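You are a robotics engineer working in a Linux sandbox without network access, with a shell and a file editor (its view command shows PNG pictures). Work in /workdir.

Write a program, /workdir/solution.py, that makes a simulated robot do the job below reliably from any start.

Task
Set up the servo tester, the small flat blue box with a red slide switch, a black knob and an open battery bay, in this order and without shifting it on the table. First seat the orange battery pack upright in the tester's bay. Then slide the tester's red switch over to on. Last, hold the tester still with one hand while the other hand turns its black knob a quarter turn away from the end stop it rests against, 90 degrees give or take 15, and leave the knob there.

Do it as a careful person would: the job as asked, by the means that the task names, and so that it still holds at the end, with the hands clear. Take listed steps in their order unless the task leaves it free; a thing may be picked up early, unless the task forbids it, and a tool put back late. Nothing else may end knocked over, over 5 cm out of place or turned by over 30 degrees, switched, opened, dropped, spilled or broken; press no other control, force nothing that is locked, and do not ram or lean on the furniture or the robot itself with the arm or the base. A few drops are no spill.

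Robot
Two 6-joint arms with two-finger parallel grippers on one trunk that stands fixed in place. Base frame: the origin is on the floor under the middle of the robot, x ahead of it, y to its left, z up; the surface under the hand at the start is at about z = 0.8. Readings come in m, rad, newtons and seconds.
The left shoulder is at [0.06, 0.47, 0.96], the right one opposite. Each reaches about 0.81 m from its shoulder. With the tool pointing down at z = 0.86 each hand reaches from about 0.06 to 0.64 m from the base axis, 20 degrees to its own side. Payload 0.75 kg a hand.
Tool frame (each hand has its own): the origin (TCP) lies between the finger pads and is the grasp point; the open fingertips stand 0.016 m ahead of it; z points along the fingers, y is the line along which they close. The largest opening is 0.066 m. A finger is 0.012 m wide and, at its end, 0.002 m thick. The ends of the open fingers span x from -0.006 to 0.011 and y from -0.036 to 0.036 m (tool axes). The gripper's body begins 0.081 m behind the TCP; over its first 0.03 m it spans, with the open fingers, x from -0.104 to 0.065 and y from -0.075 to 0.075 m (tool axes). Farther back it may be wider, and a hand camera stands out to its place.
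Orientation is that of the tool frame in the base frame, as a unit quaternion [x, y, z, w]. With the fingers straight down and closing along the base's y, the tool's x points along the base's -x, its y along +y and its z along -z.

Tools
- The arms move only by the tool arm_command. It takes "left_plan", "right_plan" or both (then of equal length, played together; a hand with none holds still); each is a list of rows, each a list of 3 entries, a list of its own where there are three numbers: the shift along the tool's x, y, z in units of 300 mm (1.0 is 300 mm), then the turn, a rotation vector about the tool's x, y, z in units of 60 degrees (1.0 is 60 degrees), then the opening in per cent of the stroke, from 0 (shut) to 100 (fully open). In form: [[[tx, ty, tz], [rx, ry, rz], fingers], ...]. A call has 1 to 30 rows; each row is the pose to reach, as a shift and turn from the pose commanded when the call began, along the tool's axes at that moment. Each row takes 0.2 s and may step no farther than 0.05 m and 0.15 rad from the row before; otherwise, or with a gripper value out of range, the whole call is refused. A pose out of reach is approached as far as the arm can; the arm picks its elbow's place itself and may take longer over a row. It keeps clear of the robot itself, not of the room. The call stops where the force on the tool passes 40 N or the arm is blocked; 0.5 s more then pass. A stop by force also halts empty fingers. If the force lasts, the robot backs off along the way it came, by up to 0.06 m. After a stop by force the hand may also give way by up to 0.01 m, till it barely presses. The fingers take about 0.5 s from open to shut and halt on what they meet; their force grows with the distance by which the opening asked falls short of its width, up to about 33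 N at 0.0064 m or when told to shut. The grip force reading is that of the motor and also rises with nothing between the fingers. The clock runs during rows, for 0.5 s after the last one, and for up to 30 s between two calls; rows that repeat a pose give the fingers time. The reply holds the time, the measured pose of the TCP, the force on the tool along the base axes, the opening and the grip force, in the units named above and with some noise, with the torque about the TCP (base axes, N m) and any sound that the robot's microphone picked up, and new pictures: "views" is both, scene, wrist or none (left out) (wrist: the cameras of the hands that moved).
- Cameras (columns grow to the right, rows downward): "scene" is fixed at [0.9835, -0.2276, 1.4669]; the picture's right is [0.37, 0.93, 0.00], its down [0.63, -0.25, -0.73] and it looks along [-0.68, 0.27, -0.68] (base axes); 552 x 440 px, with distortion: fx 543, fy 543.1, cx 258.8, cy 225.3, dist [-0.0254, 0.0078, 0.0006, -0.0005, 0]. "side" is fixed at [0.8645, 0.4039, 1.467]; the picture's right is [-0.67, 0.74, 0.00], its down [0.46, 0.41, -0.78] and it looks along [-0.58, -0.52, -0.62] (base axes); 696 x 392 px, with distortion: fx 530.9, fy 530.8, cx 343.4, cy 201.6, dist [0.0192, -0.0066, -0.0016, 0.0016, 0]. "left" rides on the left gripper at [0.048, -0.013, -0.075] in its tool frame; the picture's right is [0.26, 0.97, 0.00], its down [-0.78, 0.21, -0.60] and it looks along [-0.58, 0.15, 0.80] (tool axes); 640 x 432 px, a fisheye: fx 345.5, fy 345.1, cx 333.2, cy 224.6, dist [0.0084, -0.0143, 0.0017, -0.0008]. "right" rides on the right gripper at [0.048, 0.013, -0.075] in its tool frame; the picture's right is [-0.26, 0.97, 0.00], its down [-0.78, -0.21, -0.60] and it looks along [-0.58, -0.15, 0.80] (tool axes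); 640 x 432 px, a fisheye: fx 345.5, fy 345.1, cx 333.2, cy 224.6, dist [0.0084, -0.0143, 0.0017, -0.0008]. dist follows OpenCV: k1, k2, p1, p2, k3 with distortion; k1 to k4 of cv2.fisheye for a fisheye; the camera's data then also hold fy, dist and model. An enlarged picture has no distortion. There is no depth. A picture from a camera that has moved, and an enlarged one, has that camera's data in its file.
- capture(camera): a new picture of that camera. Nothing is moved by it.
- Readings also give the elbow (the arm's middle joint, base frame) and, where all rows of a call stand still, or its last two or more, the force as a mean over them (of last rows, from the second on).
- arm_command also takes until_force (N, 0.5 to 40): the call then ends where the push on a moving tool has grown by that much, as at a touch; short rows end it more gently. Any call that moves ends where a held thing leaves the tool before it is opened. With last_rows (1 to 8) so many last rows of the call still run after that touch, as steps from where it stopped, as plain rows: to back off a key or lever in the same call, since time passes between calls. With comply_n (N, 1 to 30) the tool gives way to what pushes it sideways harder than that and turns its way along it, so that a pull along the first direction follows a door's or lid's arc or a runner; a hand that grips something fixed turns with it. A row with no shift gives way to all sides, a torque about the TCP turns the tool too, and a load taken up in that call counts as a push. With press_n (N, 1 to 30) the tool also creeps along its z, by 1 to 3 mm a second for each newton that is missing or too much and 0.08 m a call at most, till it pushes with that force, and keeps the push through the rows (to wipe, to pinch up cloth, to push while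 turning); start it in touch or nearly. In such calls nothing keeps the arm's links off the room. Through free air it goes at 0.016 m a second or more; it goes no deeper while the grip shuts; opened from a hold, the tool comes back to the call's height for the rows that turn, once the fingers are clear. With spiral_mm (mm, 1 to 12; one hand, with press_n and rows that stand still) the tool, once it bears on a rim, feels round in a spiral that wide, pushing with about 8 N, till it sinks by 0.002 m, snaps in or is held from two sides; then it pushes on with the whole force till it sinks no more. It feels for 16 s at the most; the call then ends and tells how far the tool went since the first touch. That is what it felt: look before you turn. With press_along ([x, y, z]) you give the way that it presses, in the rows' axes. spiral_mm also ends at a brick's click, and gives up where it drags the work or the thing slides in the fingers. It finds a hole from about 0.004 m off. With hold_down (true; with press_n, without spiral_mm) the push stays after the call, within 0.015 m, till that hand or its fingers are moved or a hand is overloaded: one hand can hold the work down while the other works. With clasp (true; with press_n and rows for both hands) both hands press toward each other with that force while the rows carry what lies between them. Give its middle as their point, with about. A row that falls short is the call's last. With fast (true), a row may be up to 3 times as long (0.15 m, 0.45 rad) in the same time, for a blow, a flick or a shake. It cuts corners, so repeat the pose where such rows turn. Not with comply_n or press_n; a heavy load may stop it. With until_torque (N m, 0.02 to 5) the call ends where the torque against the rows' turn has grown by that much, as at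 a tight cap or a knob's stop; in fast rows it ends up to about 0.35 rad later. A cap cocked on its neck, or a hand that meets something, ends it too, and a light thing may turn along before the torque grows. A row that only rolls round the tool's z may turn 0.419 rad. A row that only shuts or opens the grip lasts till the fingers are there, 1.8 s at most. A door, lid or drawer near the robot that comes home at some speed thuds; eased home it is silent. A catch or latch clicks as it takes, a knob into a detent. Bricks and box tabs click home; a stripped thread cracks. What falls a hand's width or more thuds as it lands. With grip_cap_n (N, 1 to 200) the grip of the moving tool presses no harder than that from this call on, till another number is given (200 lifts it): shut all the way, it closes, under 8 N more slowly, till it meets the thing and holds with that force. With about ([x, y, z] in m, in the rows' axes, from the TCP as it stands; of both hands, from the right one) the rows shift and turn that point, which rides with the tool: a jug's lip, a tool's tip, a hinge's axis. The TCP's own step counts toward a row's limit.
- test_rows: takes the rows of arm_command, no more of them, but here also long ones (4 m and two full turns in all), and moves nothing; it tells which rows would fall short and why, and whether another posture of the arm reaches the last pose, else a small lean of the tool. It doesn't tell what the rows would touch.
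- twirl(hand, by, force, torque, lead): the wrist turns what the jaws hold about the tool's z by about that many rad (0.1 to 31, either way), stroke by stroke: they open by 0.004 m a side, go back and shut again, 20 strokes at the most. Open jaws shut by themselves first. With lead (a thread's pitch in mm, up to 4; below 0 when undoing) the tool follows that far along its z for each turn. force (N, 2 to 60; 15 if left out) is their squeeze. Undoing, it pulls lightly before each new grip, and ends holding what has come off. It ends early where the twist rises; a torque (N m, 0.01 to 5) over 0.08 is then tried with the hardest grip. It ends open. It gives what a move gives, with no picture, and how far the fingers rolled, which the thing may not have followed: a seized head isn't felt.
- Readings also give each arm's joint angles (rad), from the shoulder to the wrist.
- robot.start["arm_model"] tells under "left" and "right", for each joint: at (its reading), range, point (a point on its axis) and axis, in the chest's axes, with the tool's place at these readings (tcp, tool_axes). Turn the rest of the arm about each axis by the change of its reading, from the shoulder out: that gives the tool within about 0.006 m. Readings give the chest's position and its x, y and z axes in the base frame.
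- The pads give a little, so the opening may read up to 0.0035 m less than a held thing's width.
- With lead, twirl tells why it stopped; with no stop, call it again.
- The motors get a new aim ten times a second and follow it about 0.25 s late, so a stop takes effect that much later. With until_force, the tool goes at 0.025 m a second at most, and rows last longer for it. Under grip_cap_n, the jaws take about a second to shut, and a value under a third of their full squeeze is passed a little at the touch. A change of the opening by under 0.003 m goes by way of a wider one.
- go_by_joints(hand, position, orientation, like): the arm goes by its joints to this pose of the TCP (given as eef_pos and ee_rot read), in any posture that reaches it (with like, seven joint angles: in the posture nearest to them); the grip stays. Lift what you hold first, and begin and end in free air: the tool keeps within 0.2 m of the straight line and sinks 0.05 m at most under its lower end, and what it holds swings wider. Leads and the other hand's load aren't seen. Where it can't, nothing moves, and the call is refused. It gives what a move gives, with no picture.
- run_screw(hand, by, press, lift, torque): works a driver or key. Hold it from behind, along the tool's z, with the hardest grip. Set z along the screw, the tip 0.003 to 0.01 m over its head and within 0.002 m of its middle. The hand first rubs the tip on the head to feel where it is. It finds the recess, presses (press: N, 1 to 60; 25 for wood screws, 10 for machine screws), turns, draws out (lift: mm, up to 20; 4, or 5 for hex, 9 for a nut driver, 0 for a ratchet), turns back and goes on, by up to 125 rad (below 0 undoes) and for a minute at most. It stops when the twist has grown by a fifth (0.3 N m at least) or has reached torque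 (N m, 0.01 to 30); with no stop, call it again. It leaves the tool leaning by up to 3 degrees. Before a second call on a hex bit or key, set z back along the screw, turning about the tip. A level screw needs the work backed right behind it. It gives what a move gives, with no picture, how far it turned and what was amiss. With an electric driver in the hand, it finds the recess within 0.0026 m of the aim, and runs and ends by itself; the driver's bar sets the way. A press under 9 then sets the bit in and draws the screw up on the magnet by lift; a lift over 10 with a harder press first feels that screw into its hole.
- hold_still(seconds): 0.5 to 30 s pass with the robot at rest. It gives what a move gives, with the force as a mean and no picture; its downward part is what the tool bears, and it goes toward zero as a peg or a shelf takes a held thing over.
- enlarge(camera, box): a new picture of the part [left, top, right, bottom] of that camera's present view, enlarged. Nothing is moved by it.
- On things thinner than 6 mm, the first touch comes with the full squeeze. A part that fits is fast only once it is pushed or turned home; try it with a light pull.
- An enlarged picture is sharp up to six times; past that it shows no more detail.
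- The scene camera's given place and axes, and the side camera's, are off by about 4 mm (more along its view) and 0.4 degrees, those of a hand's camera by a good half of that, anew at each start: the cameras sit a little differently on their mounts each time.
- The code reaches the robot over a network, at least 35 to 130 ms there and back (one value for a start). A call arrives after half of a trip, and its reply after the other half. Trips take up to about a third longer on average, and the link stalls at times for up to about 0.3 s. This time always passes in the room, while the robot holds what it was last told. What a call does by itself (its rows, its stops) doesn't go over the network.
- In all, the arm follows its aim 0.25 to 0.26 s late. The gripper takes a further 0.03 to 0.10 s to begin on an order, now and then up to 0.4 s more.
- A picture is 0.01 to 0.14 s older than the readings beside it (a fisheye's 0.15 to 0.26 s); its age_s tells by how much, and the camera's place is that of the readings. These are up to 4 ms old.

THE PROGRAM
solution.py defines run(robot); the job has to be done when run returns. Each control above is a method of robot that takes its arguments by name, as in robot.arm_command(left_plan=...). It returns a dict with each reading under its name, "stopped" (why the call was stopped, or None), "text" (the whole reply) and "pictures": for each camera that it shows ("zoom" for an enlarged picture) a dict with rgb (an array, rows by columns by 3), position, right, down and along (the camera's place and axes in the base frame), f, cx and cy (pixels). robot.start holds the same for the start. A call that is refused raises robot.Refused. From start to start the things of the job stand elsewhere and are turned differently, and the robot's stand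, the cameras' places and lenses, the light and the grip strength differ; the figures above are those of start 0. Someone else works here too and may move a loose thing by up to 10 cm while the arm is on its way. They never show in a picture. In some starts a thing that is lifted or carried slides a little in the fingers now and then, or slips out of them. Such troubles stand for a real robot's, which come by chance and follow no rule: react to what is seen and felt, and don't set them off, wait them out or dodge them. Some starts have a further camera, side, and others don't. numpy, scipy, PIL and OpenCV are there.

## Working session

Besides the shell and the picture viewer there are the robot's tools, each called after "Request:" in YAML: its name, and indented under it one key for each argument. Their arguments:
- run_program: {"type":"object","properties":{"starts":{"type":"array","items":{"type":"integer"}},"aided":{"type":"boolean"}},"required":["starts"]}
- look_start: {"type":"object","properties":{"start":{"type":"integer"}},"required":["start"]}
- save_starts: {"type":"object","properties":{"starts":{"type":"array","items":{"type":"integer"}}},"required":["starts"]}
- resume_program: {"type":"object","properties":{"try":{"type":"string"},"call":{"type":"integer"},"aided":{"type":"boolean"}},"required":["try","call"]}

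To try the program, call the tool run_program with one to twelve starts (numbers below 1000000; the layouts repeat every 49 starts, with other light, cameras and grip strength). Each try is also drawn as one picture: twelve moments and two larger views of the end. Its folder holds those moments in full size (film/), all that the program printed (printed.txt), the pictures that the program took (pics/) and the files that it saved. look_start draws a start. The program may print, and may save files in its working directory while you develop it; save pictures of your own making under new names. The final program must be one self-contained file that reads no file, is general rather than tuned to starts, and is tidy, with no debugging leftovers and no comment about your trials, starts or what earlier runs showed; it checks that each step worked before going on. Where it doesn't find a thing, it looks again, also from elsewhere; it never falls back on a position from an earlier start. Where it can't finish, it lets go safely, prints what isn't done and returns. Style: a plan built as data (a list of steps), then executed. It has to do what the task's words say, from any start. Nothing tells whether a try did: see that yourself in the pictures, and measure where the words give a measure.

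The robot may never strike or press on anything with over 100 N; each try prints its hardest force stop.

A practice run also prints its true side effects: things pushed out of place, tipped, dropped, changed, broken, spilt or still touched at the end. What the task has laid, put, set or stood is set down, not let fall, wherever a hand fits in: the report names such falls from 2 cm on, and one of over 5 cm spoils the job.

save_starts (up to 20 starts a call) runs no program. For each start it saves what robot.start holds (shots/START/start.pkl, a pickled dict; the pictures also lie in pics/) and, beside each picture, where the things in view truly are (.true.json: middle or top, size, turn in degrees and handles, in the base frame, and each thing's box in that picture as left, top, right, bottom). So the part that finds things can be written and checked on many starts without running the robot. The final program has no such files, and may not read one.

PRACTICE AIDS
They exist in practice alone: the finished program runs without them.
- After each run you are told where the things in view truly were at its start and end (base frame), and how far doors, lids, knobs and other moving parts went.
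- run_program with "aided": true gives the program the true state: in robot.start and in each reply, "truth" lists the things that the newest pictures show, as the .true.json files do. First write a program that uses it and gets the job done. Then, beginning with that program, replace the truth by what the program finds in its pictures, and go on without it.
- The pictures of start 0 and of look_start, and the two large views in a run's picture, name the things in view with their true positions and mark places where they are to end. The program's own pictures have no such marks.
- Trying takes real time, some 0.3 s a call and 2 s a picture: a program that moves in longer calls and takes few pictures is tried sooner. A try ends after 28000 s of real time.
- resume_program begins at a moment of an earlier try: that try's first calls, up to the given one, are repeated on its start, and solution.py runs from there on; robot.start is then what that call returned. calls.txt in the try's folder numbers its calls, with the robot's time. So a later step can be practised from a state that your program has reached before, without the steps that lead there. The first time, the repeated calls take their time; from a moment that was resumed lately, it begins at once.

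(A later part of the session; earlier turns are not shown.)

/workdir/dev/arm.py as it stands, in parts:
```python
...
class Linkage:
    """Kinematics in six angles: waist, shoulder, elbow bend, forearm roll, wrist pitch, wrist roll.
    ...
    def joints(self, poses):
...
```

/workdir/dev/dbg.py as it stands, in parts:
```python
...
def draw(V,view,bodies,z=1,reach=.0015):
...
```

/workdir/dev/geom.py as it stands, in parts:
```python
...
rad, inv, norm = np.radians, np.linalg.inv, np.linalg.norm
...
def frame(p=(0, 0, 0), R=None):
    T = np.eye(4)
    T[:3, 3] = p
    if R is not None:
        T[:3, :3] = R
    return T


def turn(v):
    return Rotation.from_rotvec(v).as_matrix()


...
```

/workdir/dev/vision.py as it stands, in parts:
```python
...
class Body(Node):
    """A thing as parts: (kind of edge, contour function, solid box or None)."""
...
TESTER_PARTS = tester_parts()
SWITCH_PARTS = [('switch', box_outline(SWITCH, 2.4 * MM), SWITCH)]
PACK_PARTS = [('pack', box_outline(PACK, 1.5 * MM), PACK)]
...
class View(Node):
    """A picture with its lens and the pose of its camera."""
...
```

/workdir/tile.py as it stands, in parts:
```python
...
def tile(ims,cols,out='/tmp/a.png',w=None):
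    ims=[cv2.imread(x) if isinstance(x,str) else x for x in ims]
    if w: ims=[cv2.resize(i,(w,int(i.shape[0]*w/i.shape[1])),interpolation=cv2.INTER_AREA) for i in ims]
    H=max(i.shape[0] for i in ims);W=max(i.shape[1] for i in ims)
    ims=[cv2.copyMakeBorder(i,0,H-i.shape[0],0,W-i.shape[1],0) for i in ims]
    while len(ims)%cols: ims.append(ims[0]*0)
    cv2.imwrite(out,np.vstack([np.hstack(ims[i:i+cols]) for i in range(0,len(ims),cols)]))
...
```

View /workdir/runs/007_start8/film.png

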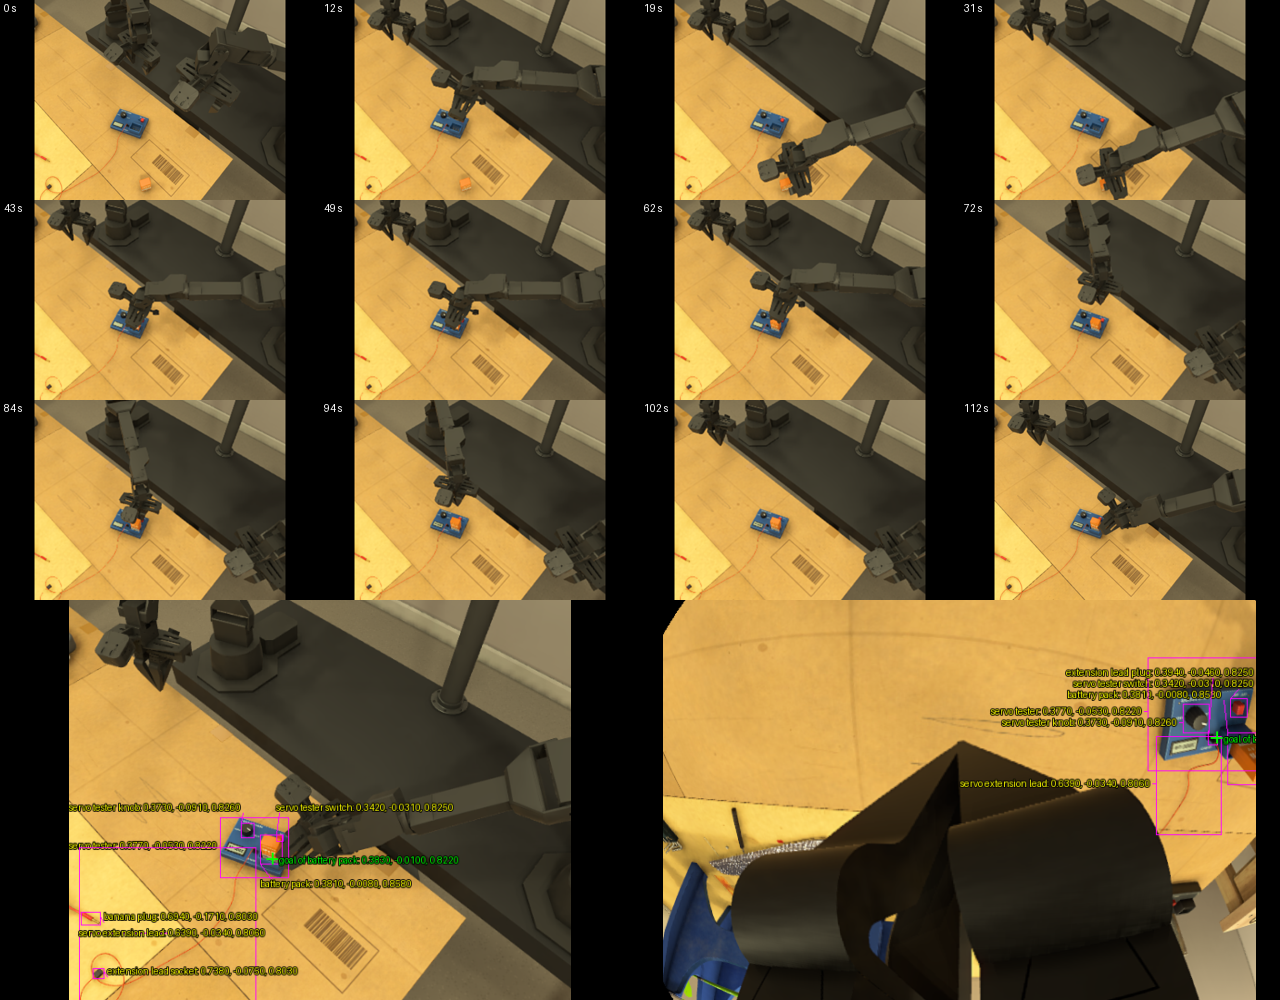

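```bash
cd /workdir/dev; cat > v1.py <<'E'
from dbg import *
import vision as V
from bench import *
def load(run): 
    return pickle.load(open(glob.glob(f'../runs/{run}*/log.pkl')[0],'rb'))
PARTS={'case':TESTER_PARTS,'switch':SWITCH_PARTS,'pack':PACK_PARTS}
def kept(D):
    for k,(tag,views,bodies) in enumerate(D['kept']):
        yield k,tag,[View(p,T) for p,T in views],[Body(PARTS[n],T) for n,T in bodies if n]
if __name__=='__main__':
    D=load(sys.argv[1]); want=[int(a) for a in sys.argv[2:]]; ims=[]
    for k,tag,views,bodies in kept(D):
        print(k,tag,len(views),end='; ')
        if k in want: ims+=[draw(V,v,bodies) for v in views]
    if ims: tile(ims,3 if len(ims)>4 else 2)
E
python3 v1.py 007 5 9 10; cat ../tile.py
cat > j1.py <<'E'
from v1 import *
D=load(sys.argv[1]); st=D['start']
for side in('left','right'):
    arm=Linkage(st,side); s=1 if side=='right' else -1; aim=None; prev=None
    def Q(r): j=r[side+'_joint angles']; return np.array([s*j[0],j[1]+.1974,j[3]-.1974,s*j[4],j[5],s*j[6]])
    for name,kw,r in D['log']:
        if name=='go_by_joints' and kw['hand']==side: aim=frame(kw['position'],Rotation.from_quat(kw['orientation']).as_matrix()); prev=Q(r)
        if name=='arm_command' and side+'_plan' in kw:
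            P=[aim@frame(np.array(a)*.3,turn(np.array(b)*rad(60))) for a,b,c in kw[side+'_plan']]; aim=P[-1]; C=arm.joints(np.array(P)); q=Q(r)
            qi=arm.joints(frame(r[side+'_eef_pos'],Rotation.from_quat(r[side+'_ee_rot']).as_matrix()))
            f=lambda v:' '.join('%4.0f'%x for x in v*1e3)
            if len(C)>3: print(side[0],'%5.1f n%2d'%(r['clock'],len(C)),'moved',f(q-prev),'| e at edge',f(q-C[-2]),'| e relaxed',f(q-C[-1]),'| ik-j',f(qi-q))
            prev=q
E
python3 j1.py 007
```

```text
0 sight 1; 1 sight 1; 2 sight 1; 3 sight 1; 4 track 3; 5 track 3; 6 seated 2; 7 sight 1; 8 sight 1; 9 sight 1; 10 sight 1; import cv2,sys,numpy as np
def tile(ims,cols,out='/tmp/a.png',w=None):
    ims=[cv2.imread(x) if isinstance(x,str) else x for x in ims]
    if w: ims=[cv2.resize(i,(w,int(i.shape[0]*w/i.shape[1])),interpolation=cv2.INTER_AREA) for i in ims]
    H=max(i.shape[0] for i in ims);W=max(i.shape[1] for i in ims)
    ims=[cv2.copyMakeBorder(i,0,H-i.shape[0],0,W-i.shape[1],0) for i in ims]
    while len(ims)%cols: ims.append(ims[0]*0)
    cv2.imwrite(out,np.vstack([np.hstack(ims[i:i+cols]) for i in range(0,len(ims),cols)]))
if __name__=='__main__':
    tile(sys.argv[3:],int(sys.argv[1]),w=int(sys.argv[2]) or None)
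l  11.9 n20 moved  -80  395  -61  -74 -649 1113 | e at edge    5    8   11    5    7   -2 | e relaxed    3   28    5    3    4   -0 | ik-j   -1   -0   -0   -0    2   -1
l  15.4 n13 moved  310 -114  265  152 -145 -438 | e at edge   -4   46   -3   -1    2   -2 | e relaxed   -1   27    1    2   -4   -5 | ik-j   -0   -1    1    3   -0   -2
l  18.5 n11 moved   32   86   25  -26 -103   74 | e at edge   -1    7   -7    3    7    2 | e relaxed    3   25   -1    1    4    2 | ik-j    1   -0    1   -2   -1    0
l  21.4 n10 moved   -4   77   19    4  -91  -11 | e at edge    3    5    4   -1    2    1 | e relaxed    0   24   12   -1   -2    0 | ik-j   -0   -3    1    1   -1   -2
l  23.2 n 6 moved    0    7   -9    3    9    0 | e at edge   -2    7   11   -1    3   -0 | e relaxed   -1   28    8    1    5    0 | ik-j    0   -3    2    3   -3   -2
l  25.1 n 6 moved    2   -2   -5   -7   -7    7 | e at edge   -2   48    8   -4    0    3 | e relaxed    1   28    4   -4   -0    5 | ik-j   -0   -1    3    0   -2   -1
l  26.9 n 6 moved    0   -4    0    2    4    0 | e at edge    1   45    0   -3    3    8 | e relaxed    1   24    3   -2    3    7 | ik-j   -1   -1    3    1   -2   -4
l  28.9 n 6 moved    0    6    0    2   -4   -3 | e at edge    1    9   -1   -5    1    6 | e relaxed    1   29    3   -2    0    5 | ik-j   -1   -2    1    0    1    0
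l  36.6 n27 moved -342   59 -332 -142  286  447 | e at edge   -1   10   -0    4    2    0 | e relaxed   -3   28    5    0    2    2 | ik-j    1   -2    3   -0   -3   -2
l  39.3 n 8 moved    2    5   25    9  -41  -30 | e at edge   -0   12    1   -3    4    7 | e relaxed   -0   31    5    1    3    3 | ik-j   -0   -2    1   -0   -2    0
l  41.4 n 7 moved    0    0   12   -3  -21   -2 | e at edge   -0    9   -4    4    5   -5 | e relaxed   -0   26    0    0    5   -0 | ik-j   -0   -1    2   -0    0    0
l  43.2 n 6 moved    0    0   10    0   -6    2 | e at edge   -0    7    1   -0    2   -6 | e relaxed   -0   25    8   -0    0    0 | ik-j   -0   -1    3    1   -2   -2
l  45.1 n 6 moved    0    2    0    0   -1    5 | e at edge   -0    6   14   -0   -3   -4 | e relaxed   -0   25   11   -0   -2    4 | ik-j    0   -1    3   -0   -3   -0
l  47.1 n 6 moved    0    0   -3    0    5   -7 | e at edge    1   25   18   -0   -5    4 | e relaxed   -0   25   11   -0   -1   -1 | ik-j    0   -1    3   -1   -1    1
l  48.9 n 6 moved    0    2   -9    1    7    4 | e at edge    1    8   13    1    6   -3 | e relaxed   -0   27    4    1    6    2 | ik-j    0   -2    2   -1   -2   -1
l  52.7 n13 moved   -2   22   53    6  -84   -9 | e at edge    3    9   -3   -1    3    6 | e relaxed    1   28    3    2   -1    1 | ik-j    0   -1    2   -1   -1   -1
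l  54.8 n 7 moved    0    2    3    0    2   -2 | e at edge   -0  -17   -5   -1   -9   -0 | e relaxed   -0  -17   -5   -1   -9   -0 | ik-j    1    1    0   -1    0    1
l  61.9 n17 moved   10 -127  -66    9  202   -8 | e at edge   -1   50   13   -1   -1    6 | e relaxed    1   31    7    2    3    1 | ik-j    0    0   -0   -0    2   -1
l  66.6 n18 moved  557 -847  899   79   51 -239 | e at edge   -1   29   -6   -5   -2    9 | e relaxed    1   10   -0   -2    2    4 | ik-j    1   -2    2   -1   -1   -1
l 108.3 n27 moved -462  653 -241 -793 -613 1267 | e at edge    2    5   -5   12    4  -11 | e relaxed    1   16    5    7    2   -6 | ik-j   -0   -1    1   -3    0    3
l 111.6 n12 moved  -60  187  -98  -97 -101   75 | e at edge   -1    3   13   15    1  -16 | e relaxed   -2   15    3    8   -3   -8 | ik-j    0   -2    2    0   -1   -3
r   6.2 n15 moved -665 -684  919   -2 -441 -1064 | e at edge    4   29   -3   -2    4   -1 | e relaxed    2   10    3   -2    1   -3 | ik-j   -2   -3    2    1   -2   -1
r  71.9 n23 moved  646  822 -753  -50  -44  659 | e at edge   -0    5    1    3   -0   -1 | e relaxed    2   15    8    1   -3   -0 | ik-j   -1   -2    4   -1   -2    0
r  75.3 n12 moved  -14  117   46   22 -166  -52 | e at edge    2    7   -2   -1    7   -4 | e relaxed    0   18    3    1    6   -4 | ik-j    0   -1   -1    0    1    0
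r  78.0 n 8 moved   -4    7   26    0  -40    0 | e at edge    1    7   -4   -3    9   -1 | e relaxed   -0   17    5   -1    3   -1 | ik-j    1   -1    0   -1    1    4
r  80.2 n 8 moved    0   14   10    2  -26    3 | e at edge   -0    8   -3   -3    7    1 | e relaxed   -0   19    5   -0    1    1 | ik-j    1   -3    2    0    1    0
r  82.3 n 7 moved   -1    3    0    0   -3   -1 | e at edge   -1  -12   -9   -2   -6   -1 | e relaxed   -1  -12   -9   -2   -6   -1 | ik-j    0   -2    3    0   -1    0
r  93.7 n17 moved    6 -122  -73    5  213   -7 | e at edge   -1   47   12   -2   -2   -1 | e relaxed    1   37    4    1    4   -3 | ik-j   -2   -2    4    1   -3   -1
r 102.2 n23 moved -629 -785  696   51   79 -639 | e at edge    3   28    3    1   -3   -2 | e relaxed    1   18   11    3    3   -3 | ik-j   -0   -3    1   -1    0    1
```

View /tmp/a.png

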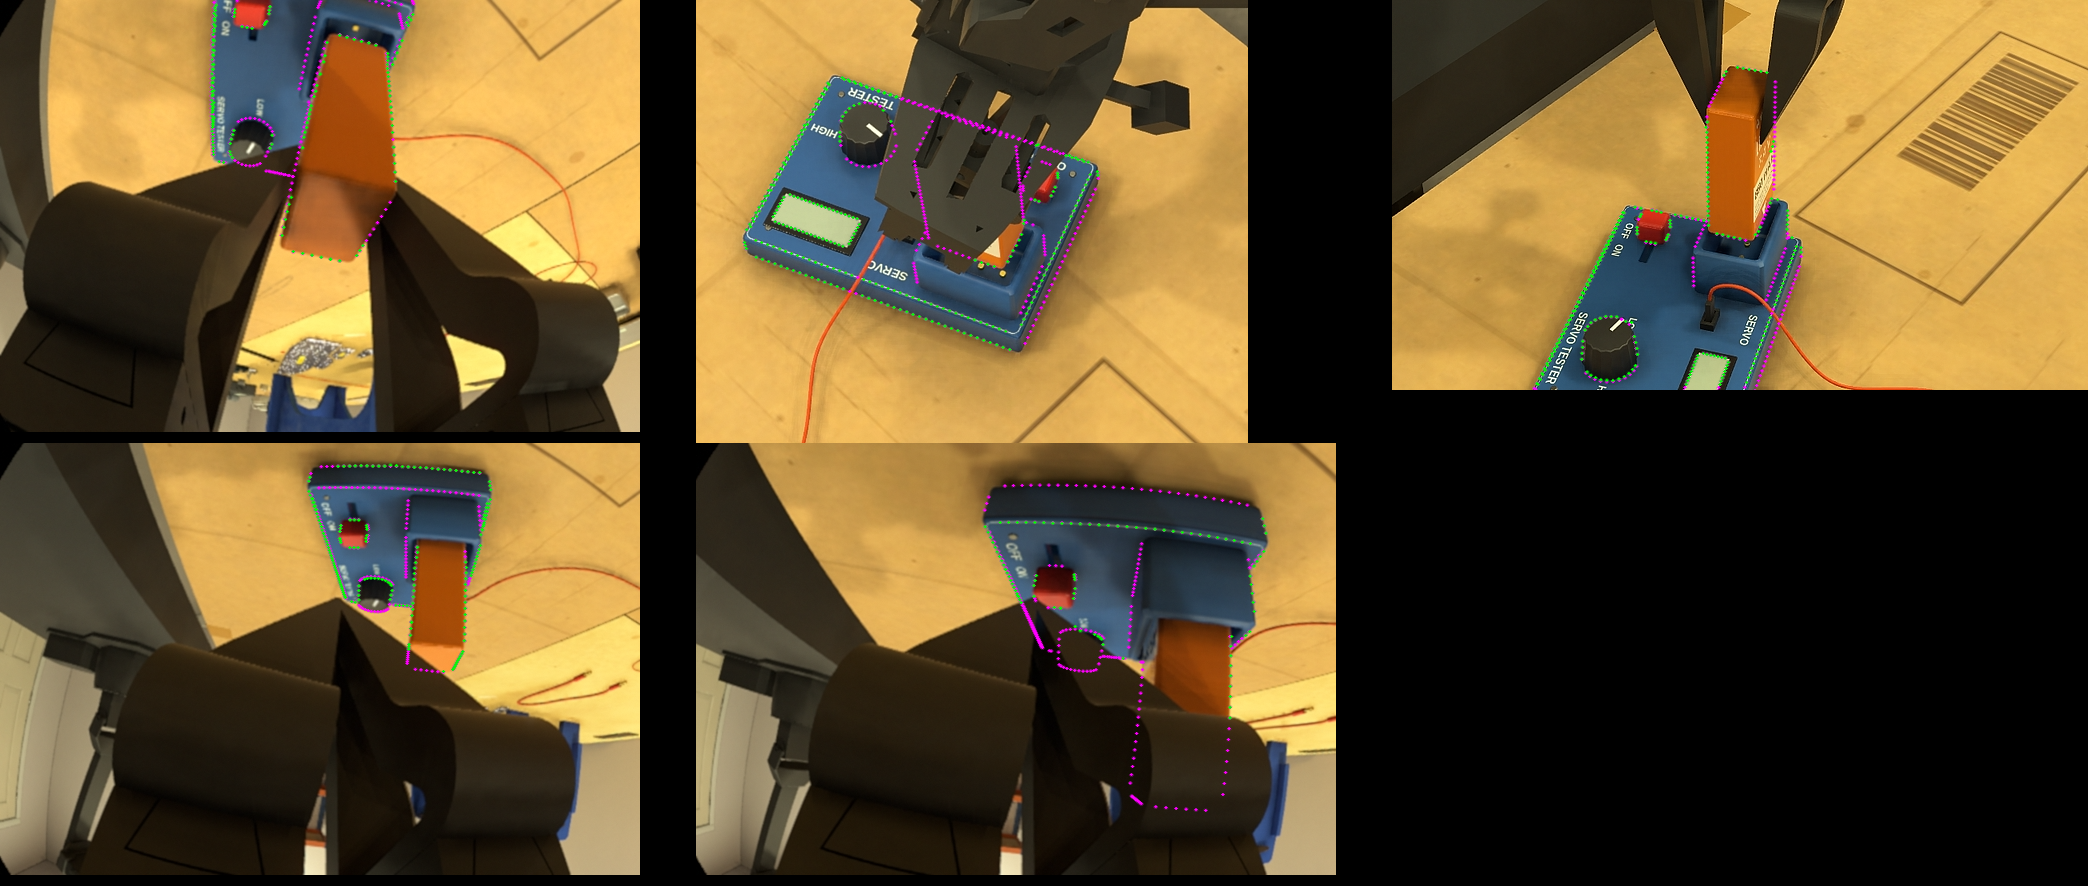

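```bash
cd /workdir; wc -l dev/*.py; cat dev/geom.py
```

```text
   14 dev/a1.py
   30 dev/a2.py
   25 dev/a3.py
   13 dev/a4.py
   61 dev/a5.py
   41 dev/a6.py
   24 dev/a7.py
   14 dev/a8.py
  287 dev/arm.py
  100 dev/base.py
  129 dev/bench.py
   13 dev/build.py
   24 dev/dbg.py
   52 dev/devtail.py
   35 dev/e1.py
   24 dev/e2.py
   85 dev/geom.py
   13 dev/j1.py
  213 dev/job.py
  203 dev/plan.py
   19 dev/t2.py
   22 dev/t3.py
   12 dev/t_plan.py
   15 dev/t_spot.py
   15 dev/v1.py
  394 dev/vision.py
 1877 total
import itertools
from collections import namedtuple

import cv2
import numpy as np
from scipy.linalg import block_diag
from scipy.spatial.distance import cdist
from scipy.spatial.transform import Rotation

MM = 0.001
TABLE = 0.8
UP = np.array([0.0, 0.0, 1.0])
rad, inv, norm = np.radians, np.linalg.inv, np.linalg.norm


# ------------------------------------------------------------------ geometry

def frame(p=(0, 0, 0), R=None):
    T = np.eye(4)
    T[:3, 3] = p
    if R is not None:
        T[:3, :3] = R
    return T


def turn(v):
    return Rotation.from_rotvec(v).as_matrix()


def rotvec(R):
    return Rotation.from_matrix(R).as_rotvec()


def carry(T, points):
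    return np.asarray(points) @ T[:3, :3].T + T[:3, 3]


def unit(v):
    return v / np.maximum(norm(v, axis=-1, keepdims=True), 1e-12)


def wrap(angle):
    return (angle + np.pi) % (2 * np.pi) - np.pi


def heading(v):
    return np.arctan2(v[1], v[0])


def flat(x, y, yaw, z=TABLE):
    return frame([x, y, z], turn(UP * yaw))


def moved(T, shift=(0, 0, 0), spin=(0, 0, 0), pivot=None):
    """T turned about a pivot (its own origin if none), then shifted, both in base axes."""
    R = turn(np.asarray(spin, float))
    pivot = T[:3, 3] if pivot is None else pivot
    return frame(pivot + R @ (T[:3, 3] - pivot) + shift, R @ T[:3, :3])


def blend(A, B, t):
    return moved(A, t * (B[:3, 3] - A[:3, 3]), t * rotvec(B[:3, :3] @ A[:3, :3].T))


def gap(A, B):
    return norm(A[:3, 3] - B[:3, 3]), norm(rotvec(A[:3, :3].T @ B[:3, :3]))


def lean(azimuth, tilt):
    """Tool axes with the fingers tilted from straight down toward an azimuth."""
    return turn(UP * azimuth) @ turn([0, np.pi - tilt, 0])


def block(centre, size):
    """Low and high corner, in metres, of a box given in millimetres."""
    return (np.array(centre) + np.outer([-0.5, 0.5], size)) * MM


def corners(box):
    return np.array(list(itertools.product(*box.T)))



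def note(*a):  #DBG
    print(*a, flush=True)  #DBG
```

```bash
cd /workdir; cat dev/vision.py
```

```text
from geom import *
# ------------------------------------------------------------------ the things' shapes
# Tester frame: origin on the table under its middle, x from OFF toward ON.
# Battery frame: origin in its middle, x along its width, z from its foot to its top.

PANEL, BAY_FLOOR, BAY_RIM = 18 * MM, 22 * MM, 44 * MM
CASE = block([0, 0, 10], [130, 90, 16])
BAY = block([-38, 22, 30.2], [46, 34, 28.4])
PLUG = block([0, 18, 26], [9, 6, 16])
SWITCH = block([-46, -24, 24.6], [12, 14, 13.2])
KNOB = block([34, -18, 26], [24.8, 24.8, 16])
DISPLAY = block([38, 26, 19.25], [36.2, 14.2, 0])
OUTLINE = block([0, 0, 18], [126.65, 87.15, 0])
PACK = block([0, 0, 0], [34, 22, 72])
SWITCH_TRAVEL = 12 * MM
RESTS = [(PACK[1, 2], np.eye(3)), (PACK[1, 1], turn([np.pi / 2, 0, 0])), (PACK[1, 0], turn([0, np.pi / 2, 0]))]
FINGER = np.array([[-1.3, 0, 16.3], [8.3, 0, 16.3], [8.3, 2.9, 16.3], [-16, 4, -25], [14.75, 15.8, -15]])


def is_blue(c):
    return c[..., 2] > 1.12 * c[..., 0] + 2


def is_orange(c):
    return (c[..., 1] < 0.64 * c[..., 0]) & (c[..., 2] < 0.55 * c[..., 1]) & (c[..., 0] > 45)


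def is_red(c):
    return (c[..., 1] < 0.48 * c[..., 0]) & (c[..., 2] > 0.5 * c[..., 1]) & (c[..., 0] > 50)


def is_dark(c):
    return (c.max(axis=-1) < 66) & ~is_blue(c)


def is_pale(c):
    return (c[..., 1] > 0.88 * c[..., 0]) & (c[..., 1] > 85) & ~is_blue(c)


def is_table(c):
    return (c[..., 1] > 0.6 * c[..., 0]) & (c[..., 2] < 0.7 * c[..., 1]) & (c[..., 0] > 66)


# Kind of edge: a colour mix that falls across it, and tests for its inner and outer side.
EDGE_KINDS = {
    'case': ((-1.0, 0, 1.0), lambda a, b: is_blue(a) & is_table(b)),
    'outline': ((0, 0.5, 0.5), lambda a, b: is_blue(a) & ~is_dark(b)),
    'display': ((0, 1.0, 0), lambda a, b: is_pale(a) & (b[..., 1] < 0.75 * a[..., 1])),
    'switch': ((1.0, -0.5, -0.5), lambda a, b: is_red(a) & ~is_red(b) & ~is_dark(b)),
    'knob': ((1.0, 0, -1.0), lambda a, b: ~is_blue(a) & (a[..., 0] < 130) & is_blue(b)),
    'finger': ((-0.5, -0.5, 0), lambda a, b: (a[..., 0] < 110) & (b.max(axis=-1) > 1.5 * a.max(axis=-1))),
    'pack': ((1.0, -1.33, 0), lambda a, b: is_orange(a) & ~is_orange(b) & ~is_dark(b)),
}


def box_edges(box, radius, spacing=3 * MM):
    """Rows of point, tangent and the two face normals along the edges of a rounded box."""
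    core = box + np.outer([1, -1], [radius] * 3)
    rows = []
    for i, j, k in ((0, 1, 2), (1, 2, 0), (2, 0, 1)):
        count = max(3, int((core[1, i] - core[0, i]) / spacing))
        for s, a, b in itertools.product((np.arange(count) + 1) / (count + 1), (0, 1), (0, 1)):
            point = np.empty(3)
            point[[i, j, k]] = core[0, i] + s * (core[1, i] - core[0, i]), core[a, j], core[b, k]
            rows.append([point, np.eye(3)[i], np.eye(3)[j] * (2 * a - 1), np.eye(3)[k] * (2 * b - 1)])
    return np.array(rows)


def box_outline(box, radius):
    """A function that gives the rounded box's contour as seen from an eye point."""
    P, T, A, B = box_edges(box, radius).transpose(1, 0, 2)

    def contour(eye):
        sight = eye - P
        seen = ((A * sight).sum(1) - radius) * ((B * sight).sum(1) - radius) < 0
        out = unit(np.cross(T, sight))
        out *= np.sign((out * (A + B)).sum(1))[:, None]
        return (P + radius * out)[seen], T[seen], out[seen]
    return contour


def decal_outline(box, trim, spacing):
    """The same for a rectangle that lies flat on the tester, less its corners."""
    rows = []
    for i, side in itertools.product((0, 1), (0, 1)):
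        for s in np.linspace(box[0, i] + trim, box[1, i] - trim, int((box[1, i] - box[0, i]) / spacing)):
            point = box[side].copy()
            point[i] = s
            rows.append([point, np.eye(3)[i], np.eye(3)[1 - i] * (2 * side - 1)])
    return lambda eye: np.array(rows).transpose(1, 0, 2)


def knob_outline(box, taper=1.6 * MM):
    """The same for the knob: the far rim of its top, the near rim of its foot and its flanks."""
    middle, radius = box.mean(0), (box[1, 0] - box[0, 0]) / 2
    angle = np.linspace(0, 2 * np.pi, 28, endpoint=False)
    out = np.c_[np.cos(angle), np.sin(angle), 0 * angle]

    def contour(eye):
        toward = unit((eye - middle) * [1, 1, 0])
        facing = out @ toward
        top = middle + out * (radius - taper) + UP * (box[1, 2] - middle[2])
        foot = middle + out * radius + UP * (box[0, 2] - middle[2])
        far, near = facing < -0.3, facing > 0.3
        parts = [(top[far], np.cross(UP, out[far]), out[far]), (foot[near], np.cross(UP, out[near]), out[near])]
        for side in (np.cross(UP, toward), np.cross(toward, UP)):
            s = np.linspace(-0.35, 0.35, 4)[:, None]
            flank = middle + side * (radius - taper * (s + 0.5)) + UP * s * (box[1, 2] - box[0, 2])
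            parts.append((flank, np.tile(UP, (4, 1)), np.tile(side, (4, 1))))
        return [np.vstack(column) for column in zip(*parts)]
    return contour


def finger_outline(opening):
    """The same for the edges of both fingertips that a hand's own camera sees, in the tool frame."""
    rows = []
    for side in (-1, 1):
        far, near, outer, far_root, outer_root = (FINGER * MM + [0, opening / 2, 0]) * [1, side, 1]
        for a, b, count, out in ((far, near, 8, UP), (far, far_root, 14, [0, -side, 0]), (outer, outer_root, 14, UP)):
            rows += [[a + s * (b - a), unit(b - a), out] for s in np.linspace(0.12, 0.88, count)]
    return lambda eye: np.array(rows, float).transpose(1, 0, 2)


def blocked(points, eye, box):
    """Whether the lines from the points to the eye pass through the box."""
    ray = eye - points
    ray[np.abs(ray) < 1e-9] = 1e-9
    ends = (box[:, None, :] - points) / ray
    enter, leave = ends.min(0).max(1), ends.max(0).min(1)
    return (leave > np.maximum(enter, 0)) & (enter < 1)


def spread(shift, spin):
    """Covariance of a pose from its standard deviations along and about the base axes."""
    return np.diag(np.maximum(np.r_[np.broadcast_to(shift, 3), np.broadcast_to(spin, 3)], 1e-6) ** 2)


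def on_table(shift, spin):
    return spread([shift, shift, 0], [0, 0, spin])


class Node:
    """A pose to be fitted, with what was believed of it beforehand and how firmly."""

    def __init__(self, pose, doubt, pivot=None):
        self.pose, self.prior = pose.copy(), pose.copy()
        self.doubt = self.prior_doubt = doubt
        self.pivot = np.zeros(3) if pivot is None else carry(inv(pose), pivot)

    def drift(self):
        return np.r_[carry(self.pose, self.pivot) - carry(self.prior, self.pivot),
                     rotvec(self.pose[:3, :3] @ self.prior[:3, :3].T)]


class Body(Node):
    """A thing as parts: (kind of edge, contour function, solid box or None)."""

    def __init__(self, parts, pose, doubt=spread(0, 0)):
        super().__init__(pose, doubt)
        self.parts = parts


def tester_parts():
    return [('case', box_outline(CASE, 2.1 * MM), CASE), ('case', box_outline(BAY, 2.5 * MM), BAY),
            ('outline', decal_outline(OUTLINE, 5 * MM, 3 * MM), None),
            ('display', decal_outline(DISPLAY, 2 * MM, 2 * MM), None),
            ('knob', knob_outline(KNOB), KNOB), (None, None, PLUG)]


TESTER_PARTS = tester_parts()
SWITCH_PARTS = [('switch', box_outline(SWITCH, 2.4 * MM), SWITCH)]
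PACK_PARTS = [('pack', box_outline(PACK, 1.5 * MM), PACK)]


# ------------------------------------------------------------------ pictures

def camera_pose(picture):
    U, _, V = np.linalg.svd(np.column_stack([picture[k] for k in ('right', 'down', 'along')]))
    return frame(picture['position'], U @ V)


class View(Node):
    """A picture with its lens and the pose of its camera."""

    def __init__(self, picture, pose, doubt=spread(0, 0), pivot=None):
        super().__init__(pose, doubt, pivot)
        self.picture = picture
        self.rgb = picture['rgb'].astype(np.float32)

    def project(self, points):
        pic = self.picture
        x, y, z = np.moveaxis(carry(inv(self.pose), points), -1, 0)
        k = pic.get('dist', np.zeros(5))
        if pic.get('model') == 'fisheye':
            r = np.hypot(x, y) + 1e-12
            a = np.minimum(np.arctan2(r, z), 1.4)
            scale = a * (1 + k[0] * a ** 2 + k[1] * a ** 4 + k[2] * a ** 6 + k[3] * a ** 8) / r
            u, v = x * scale, y * scale
        else:
            x, y = x / np.maximum(z, 1e-3), y / np.maximum(z, 1e-3)
            r2 = np.minimum(x * x + y * y, 2.0)
            scale = 1 + k[0] * r2 + k[1] * r2 ** 2
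            u = x * scale + 2 * k[2] * x * y + k[3] * (r2 + 2 * x * x)
            v = y * scale + 2 * k[3] * x * y + k[2] * (r2 + 2 * y * y)
        return np.stack([pic['cx'] + pic['f'] * u, pic['cy'] + pic.get('fy', pic['f']) * v], -1)

    def meet(self, pixel, height):
        """Where the ray through a pixel meets a level plane (lens distortion left out)."""
        pic = self.picture
        xy = (np.asarray(pixel) - [pic['cx'], pic['cy']]) / pic['f']
        depth = norm(xy) / np.tan(norm(xy) + 1e-9) if pic.get('model') == 'fisheye' else 1.0
        ray = self.pose[:3, :3] @ np.r_[xy, depth]
        return self.pose[:3, 3] + ray * (height - self.pose[2, 3]) / min(ray[2], -1e-3)

    def inside(self, pixels, margin=0):
        height, width = self.rgb.shape[:2]
        return ((pixels >= margin) & (pixels <= np.array([width, height]) - 1 - margin)).all(-1)

    def colours(self, pixels):
        grid = pixels.astype(np.float32)
        return cv2.remap(self.rgb, grid[..., 0], grid[..., 1], cv2.INTER_LINEAR, borderMode=cv2.BORDER_REPLICATE)

    def hidden(self, points, bodies, skip=None):
        result = np.zeros(len(points), bool)
        for body in bodies:
            back = inv(body.pose)
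            for _, _, solid in body.parts:
                if solid is not None and solid is not skip:
                    result |= blocked(carry(back, points), carry(back, self.pose[:3, 3]), solid)
        return result


def find_edges(view, body, bodies, reach):
    """Looks across each visible piece of the body's contour, `reach` metres each way, for its edge.

    Gives the pieces' points, the picture normals, the edges' pixels and the pieces looked at."""
    eye = view.pose[:3, 3]
    found, looked = [], 0
    for kind, contour, solid in body.parts:
        if kind is None:
            continue
        P, T, out = contour(carry(inv(body.pose), eye))
        world = carry(body.pose, P)
        pixel = view.project(world)
        keep = view.inside(pixel, 4) & (world[:, 2] > TABLE - 0.01)
        keep &= ~view.hidden(world + UP * 0.3 * MM, bodies, solid)
        if not keep.any():
            continue
        P, T, out, world, pixel = P[keep], T[keep], out[keep], world[keep], pixel[keep]
        normal = unit(view.project(carry(body.pose, P + T * MM)) - pixel) @ [[0, 1], [-1, 0]]
        across = ((view.project(carry(body.pose, P + out * MM)) - pixel) * normal).sum(1)
        normal *= np.sign(across)[:, None]
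        scale = view.picture['f'] / norm(world - eye, axis=1).mean()
        span, side = int(np.clip(reach * scale, 2, 45)), int(np.clip(0.8 * MM * scale, 3, 4))
        if kind == 'outline' and reach > 1.6 * MM:
            continue
        steps = np.arange(-span - side, span + side + 1)
        rays = pixel[:, None] + steps[:, None] * normal[:, None]
        sideways = (normal @ [[0, 1], [-1, 0]])[:, None]
        colour = np.mean([view.colours(rays + k * sideways) for k in (-1.5, 0, 1.5)], 0)
        mix, test = EDGE_KINDS[kind]
        level = colour @ np.array(mix, np.float32)
        if kind == 'outline':
            strength = level - np.maximum(np.roll(level, 2, 1), np.roll(level, -2, 1))
            strength[np.abs(across) < 1.5] = 0
            shape = level
        else:
            strength = shape = np.roll(level, 1, 1) - np.roll(level, -1, 1)
        good = (shape >= np.roll(shape, 1, 1)) & (shape > np.roll(shape, -1, 1)) & (strength > 8)
        good &= test(np.roll(colour, side, 1), np.roll(colour, -side, 1))
        good &= (np.abs(steps) <= span) & view.inside(rays, side)
        merit = np.where(good, strength / (1 + (2 * steps / span) ** 2), 0)
        row = np.flatnonzero(merit.max(1) > 0)
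        at = merit.argmax(1)[row]
        before, peak, after = (shape[row, at + k] for k in (-1, 0, 1))
        offset = steps[at] + 0.5 * (before - after) / (before - 2 * peak + after - 1e-6)
        edge = pixel[row] + offset[:, None] * normal[row]
        found.append(np.c_[P[row], normal[row], edge])
        looked += len(P)
    return (np.vstack(found) if found else np.zeros((0, 7))), looked


def fit(views, bodies, reach):
    """Moves cameras and things, within their priors, until the contours lie on the pictures' edges.

    Gives for each view and body the number of edge pieces that agree and the number looked at."""
    nodes = views + bodies
    stages = [r for r in (16 * MM, 10 * MM, 6 * MM, 4 * MM, 2.5 * MM) if r <= reach] + [1.5 * MM, 1.2 * MM]
    tally = np.zeros((len(views), len(bodies), 2), int)
    for stage in stages:
        pairs = [(i, j, *find_edges(view, body, bodies, stage))
                 for i, view in enumerate(views) for j, body in enumerate(bodies)]
        for softness in (1.0, 0.5, 0.25, 0.25):
            H = block_diag(*[inv(node.prior_doubt) for node in nodes])
            g = H @ np.concatenate([node.drift() for node in nodes])
            for i, j, edges, looked in pairs:
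                view, body = views[i], bodies[j]
                tally[i, j] = 0, looked
                if not len(edges):
                    continue
                world, normal = carry(body.pose, edges[:, :3]), edges[:, 3:5]
                pixels = view.project(world + np.vstack([np.zeros(3), np.eye(3)])[:, None] * 1e-5)
                miss = ((pixels[0] - edges[:, 5:]) * normal).sum(1)
                slope = ((pixels[1:] - pixels[0]) * normal).sum(2).T / 1e-5
                scale = view.picture['f'] / norm(world - view.pose[:3, 3], axis=1)
                noise = np.hypot(0.5, 0.25 * MM * scale)
                weight = (1 + (miss / np.maximum(softness * stage * scale, noise)) ** 2) ** -2 / (2 * noise) ** 2
                J = np.zeros((len(edges), len(nodes), 6))
                for index, node, sign in ((i, view, -1), (len(views) + j, body, 1)):
                    J[:, index] = sign * np.c_[slope, np.cross(world - carry(node.pose, node.pivot), slope)]
                J = J.reshape(len(edges), -1)
                H += J.T @ (J * weight[:, None])
                g += J.T @ (miss * weight)
                tally[i, j, 0] = (np.abs(miss) < 1.5 * noise).sum()
            for node, step in zip(nodes, -np.linalg.solve(H, g).reshape(-1, 6)):
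                node.pose = moved(node.pose, step[:3], step[3:], carry(node.pose, node.pivot))
    doubt = inv(H)
    for k, node in enumerate(nodes):
        node.doubt = doubt[6 * k:6 * k + 6, 6 * k:6 * k + 6]
    return tally


def search(view, parts, poses, span):
    """The pose, among these and their level shifts up to span, whose contours best match the colours."""
    line = np.arange(-span, span + MM, 3 * MM)
    shifts = np.array([(x, y, 0) for x in line for y in line])
    best = 0.0, None
    for pose in poses:
        body, score = Body(parts, pose), []
        for kind, contour, solid in parts:
            if kind in (None, 'outline'):
                continue
            P, _, out = contour(carry(inv(pose), view.pose[:3, 3]))
            keep = np.flatnonzero(~view.hidden(carry(pose, P + UP * MM), [body], solid))
            keep = keep[::max(1, len(keep) // 24)]
            if len(keep):
                inner, outer = (view.colours(view.project(carry(pose, (P + k * out)[keep]) + shifts[:, None]))
                                for k in (-3.5 * MM, 3.5 * MM))
                score.append(EDGE_KINDS[kind][1](inner, outer).mean(1))
        score = np.mean(score, 0)
        if score.max() > best[0]:
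            best = score.max(), moved(pose, shifts[score > score.max() - 1e-6].mean(0))
    return best


def blobs(view, mask, height, least, most):
    """Places on the work area of the mask's patches that are from least to most square metres large."""
    mask = cv2.morphologyEx(mask.astype(np.uint8), cv2.MORPH_OPEN, np.ones((3, 3), np.uint8))
    _, _, stats, centres = cv2.connectedComponentsWithStats(mask)
    places = []
    for k in np.argsort(-stats[1:, cv2.CC_STAT_AREA])[:25] + 1:
        place = view.meet(centres[k], height)
        area = stats[k, cv2.CC_STAT_AREA] * (norm(place - view.pose[:3, 3]) / view.picture['f']) ** 2
        if least < area < most and 0.18 < place[0] < 0.76 and abs(place[1]) < 0.48:
            places.append(place)
    return places[:4]


def quality(tally):
    """Share of the edge pieces looked at that agree; it is low where only a few were in view."""
    agree, looked = tally.reshape(-1, 2).sum(0)
    return agree / (looked + 20)


def spot_tester(view):
    """The likeliest rough pose of the tester in one picture, or None."""
    options = [search(view, TESTER_PARTS + SWITCH_PARTS, [flat(x, y, rad(yaw)) for yaw in range(0, 360, 6)], 18 * MM)
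               for x, y, _ in blobs(view, is_blue(view.rgb), TABLE + PANEL, 2e-3, 25e-3)]
    return max([(0.25, None)] + options, key=lambda option: option[0])[1]


def fit_resting_pack(views, place, others):
    """Quality and pose of the battery, standing or lying, that best explains an orange patch at the place."""
    eye = views[0].pose[:3, 3]
    options = []
    for (height, R), yaw in itertools.product(RESTS, range(0, 180, 30)):
        middle = eye + (place - eye) * (TABLE + height - eye[2]) / (place[2] - eye[2])
        pack = Body(PACK_PARTS, frame(middle, turn(UP * rad(yaw)) @ R), on_table(10 * MM, rad(20)))
        options.append((quality(fit(views, [pack] + others, 10 * MM)[:, 0]), pack.pose))
    return max(options, key=lambda option: option[0])


def pointer_in(view, tester):
    """Contrast and direction, on the tester's panel, of the white line on the knob."""
    angles = rad(np.arange(360))
    spokes = np.c_[np.cos(angles), np.sin(angles), 0 * angles][:, None] * np.linspace(4, 9, 11)[:, None] * MM
    pixels = view.project(carry(tester, np.r_[KNOB.mean(0)[:2], KNOB[1, 2]] + spokes))
    if not view.inside(pixels).all():
        return 0.0, 0.0
    level = np.percentile(view.colours(pixels).min(-1), 30, axis=1)
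    level -= np.maximum(np.roll(level, 25), np.roll(level, -25))
    near = level.argmax() + np.arange(-12, 13)
    weight = np.maximum(level[near % 360] - level.max() / 2, 1e-6)
    return level.max(), wrap(rad(near @ weight / weight.sum()))
```

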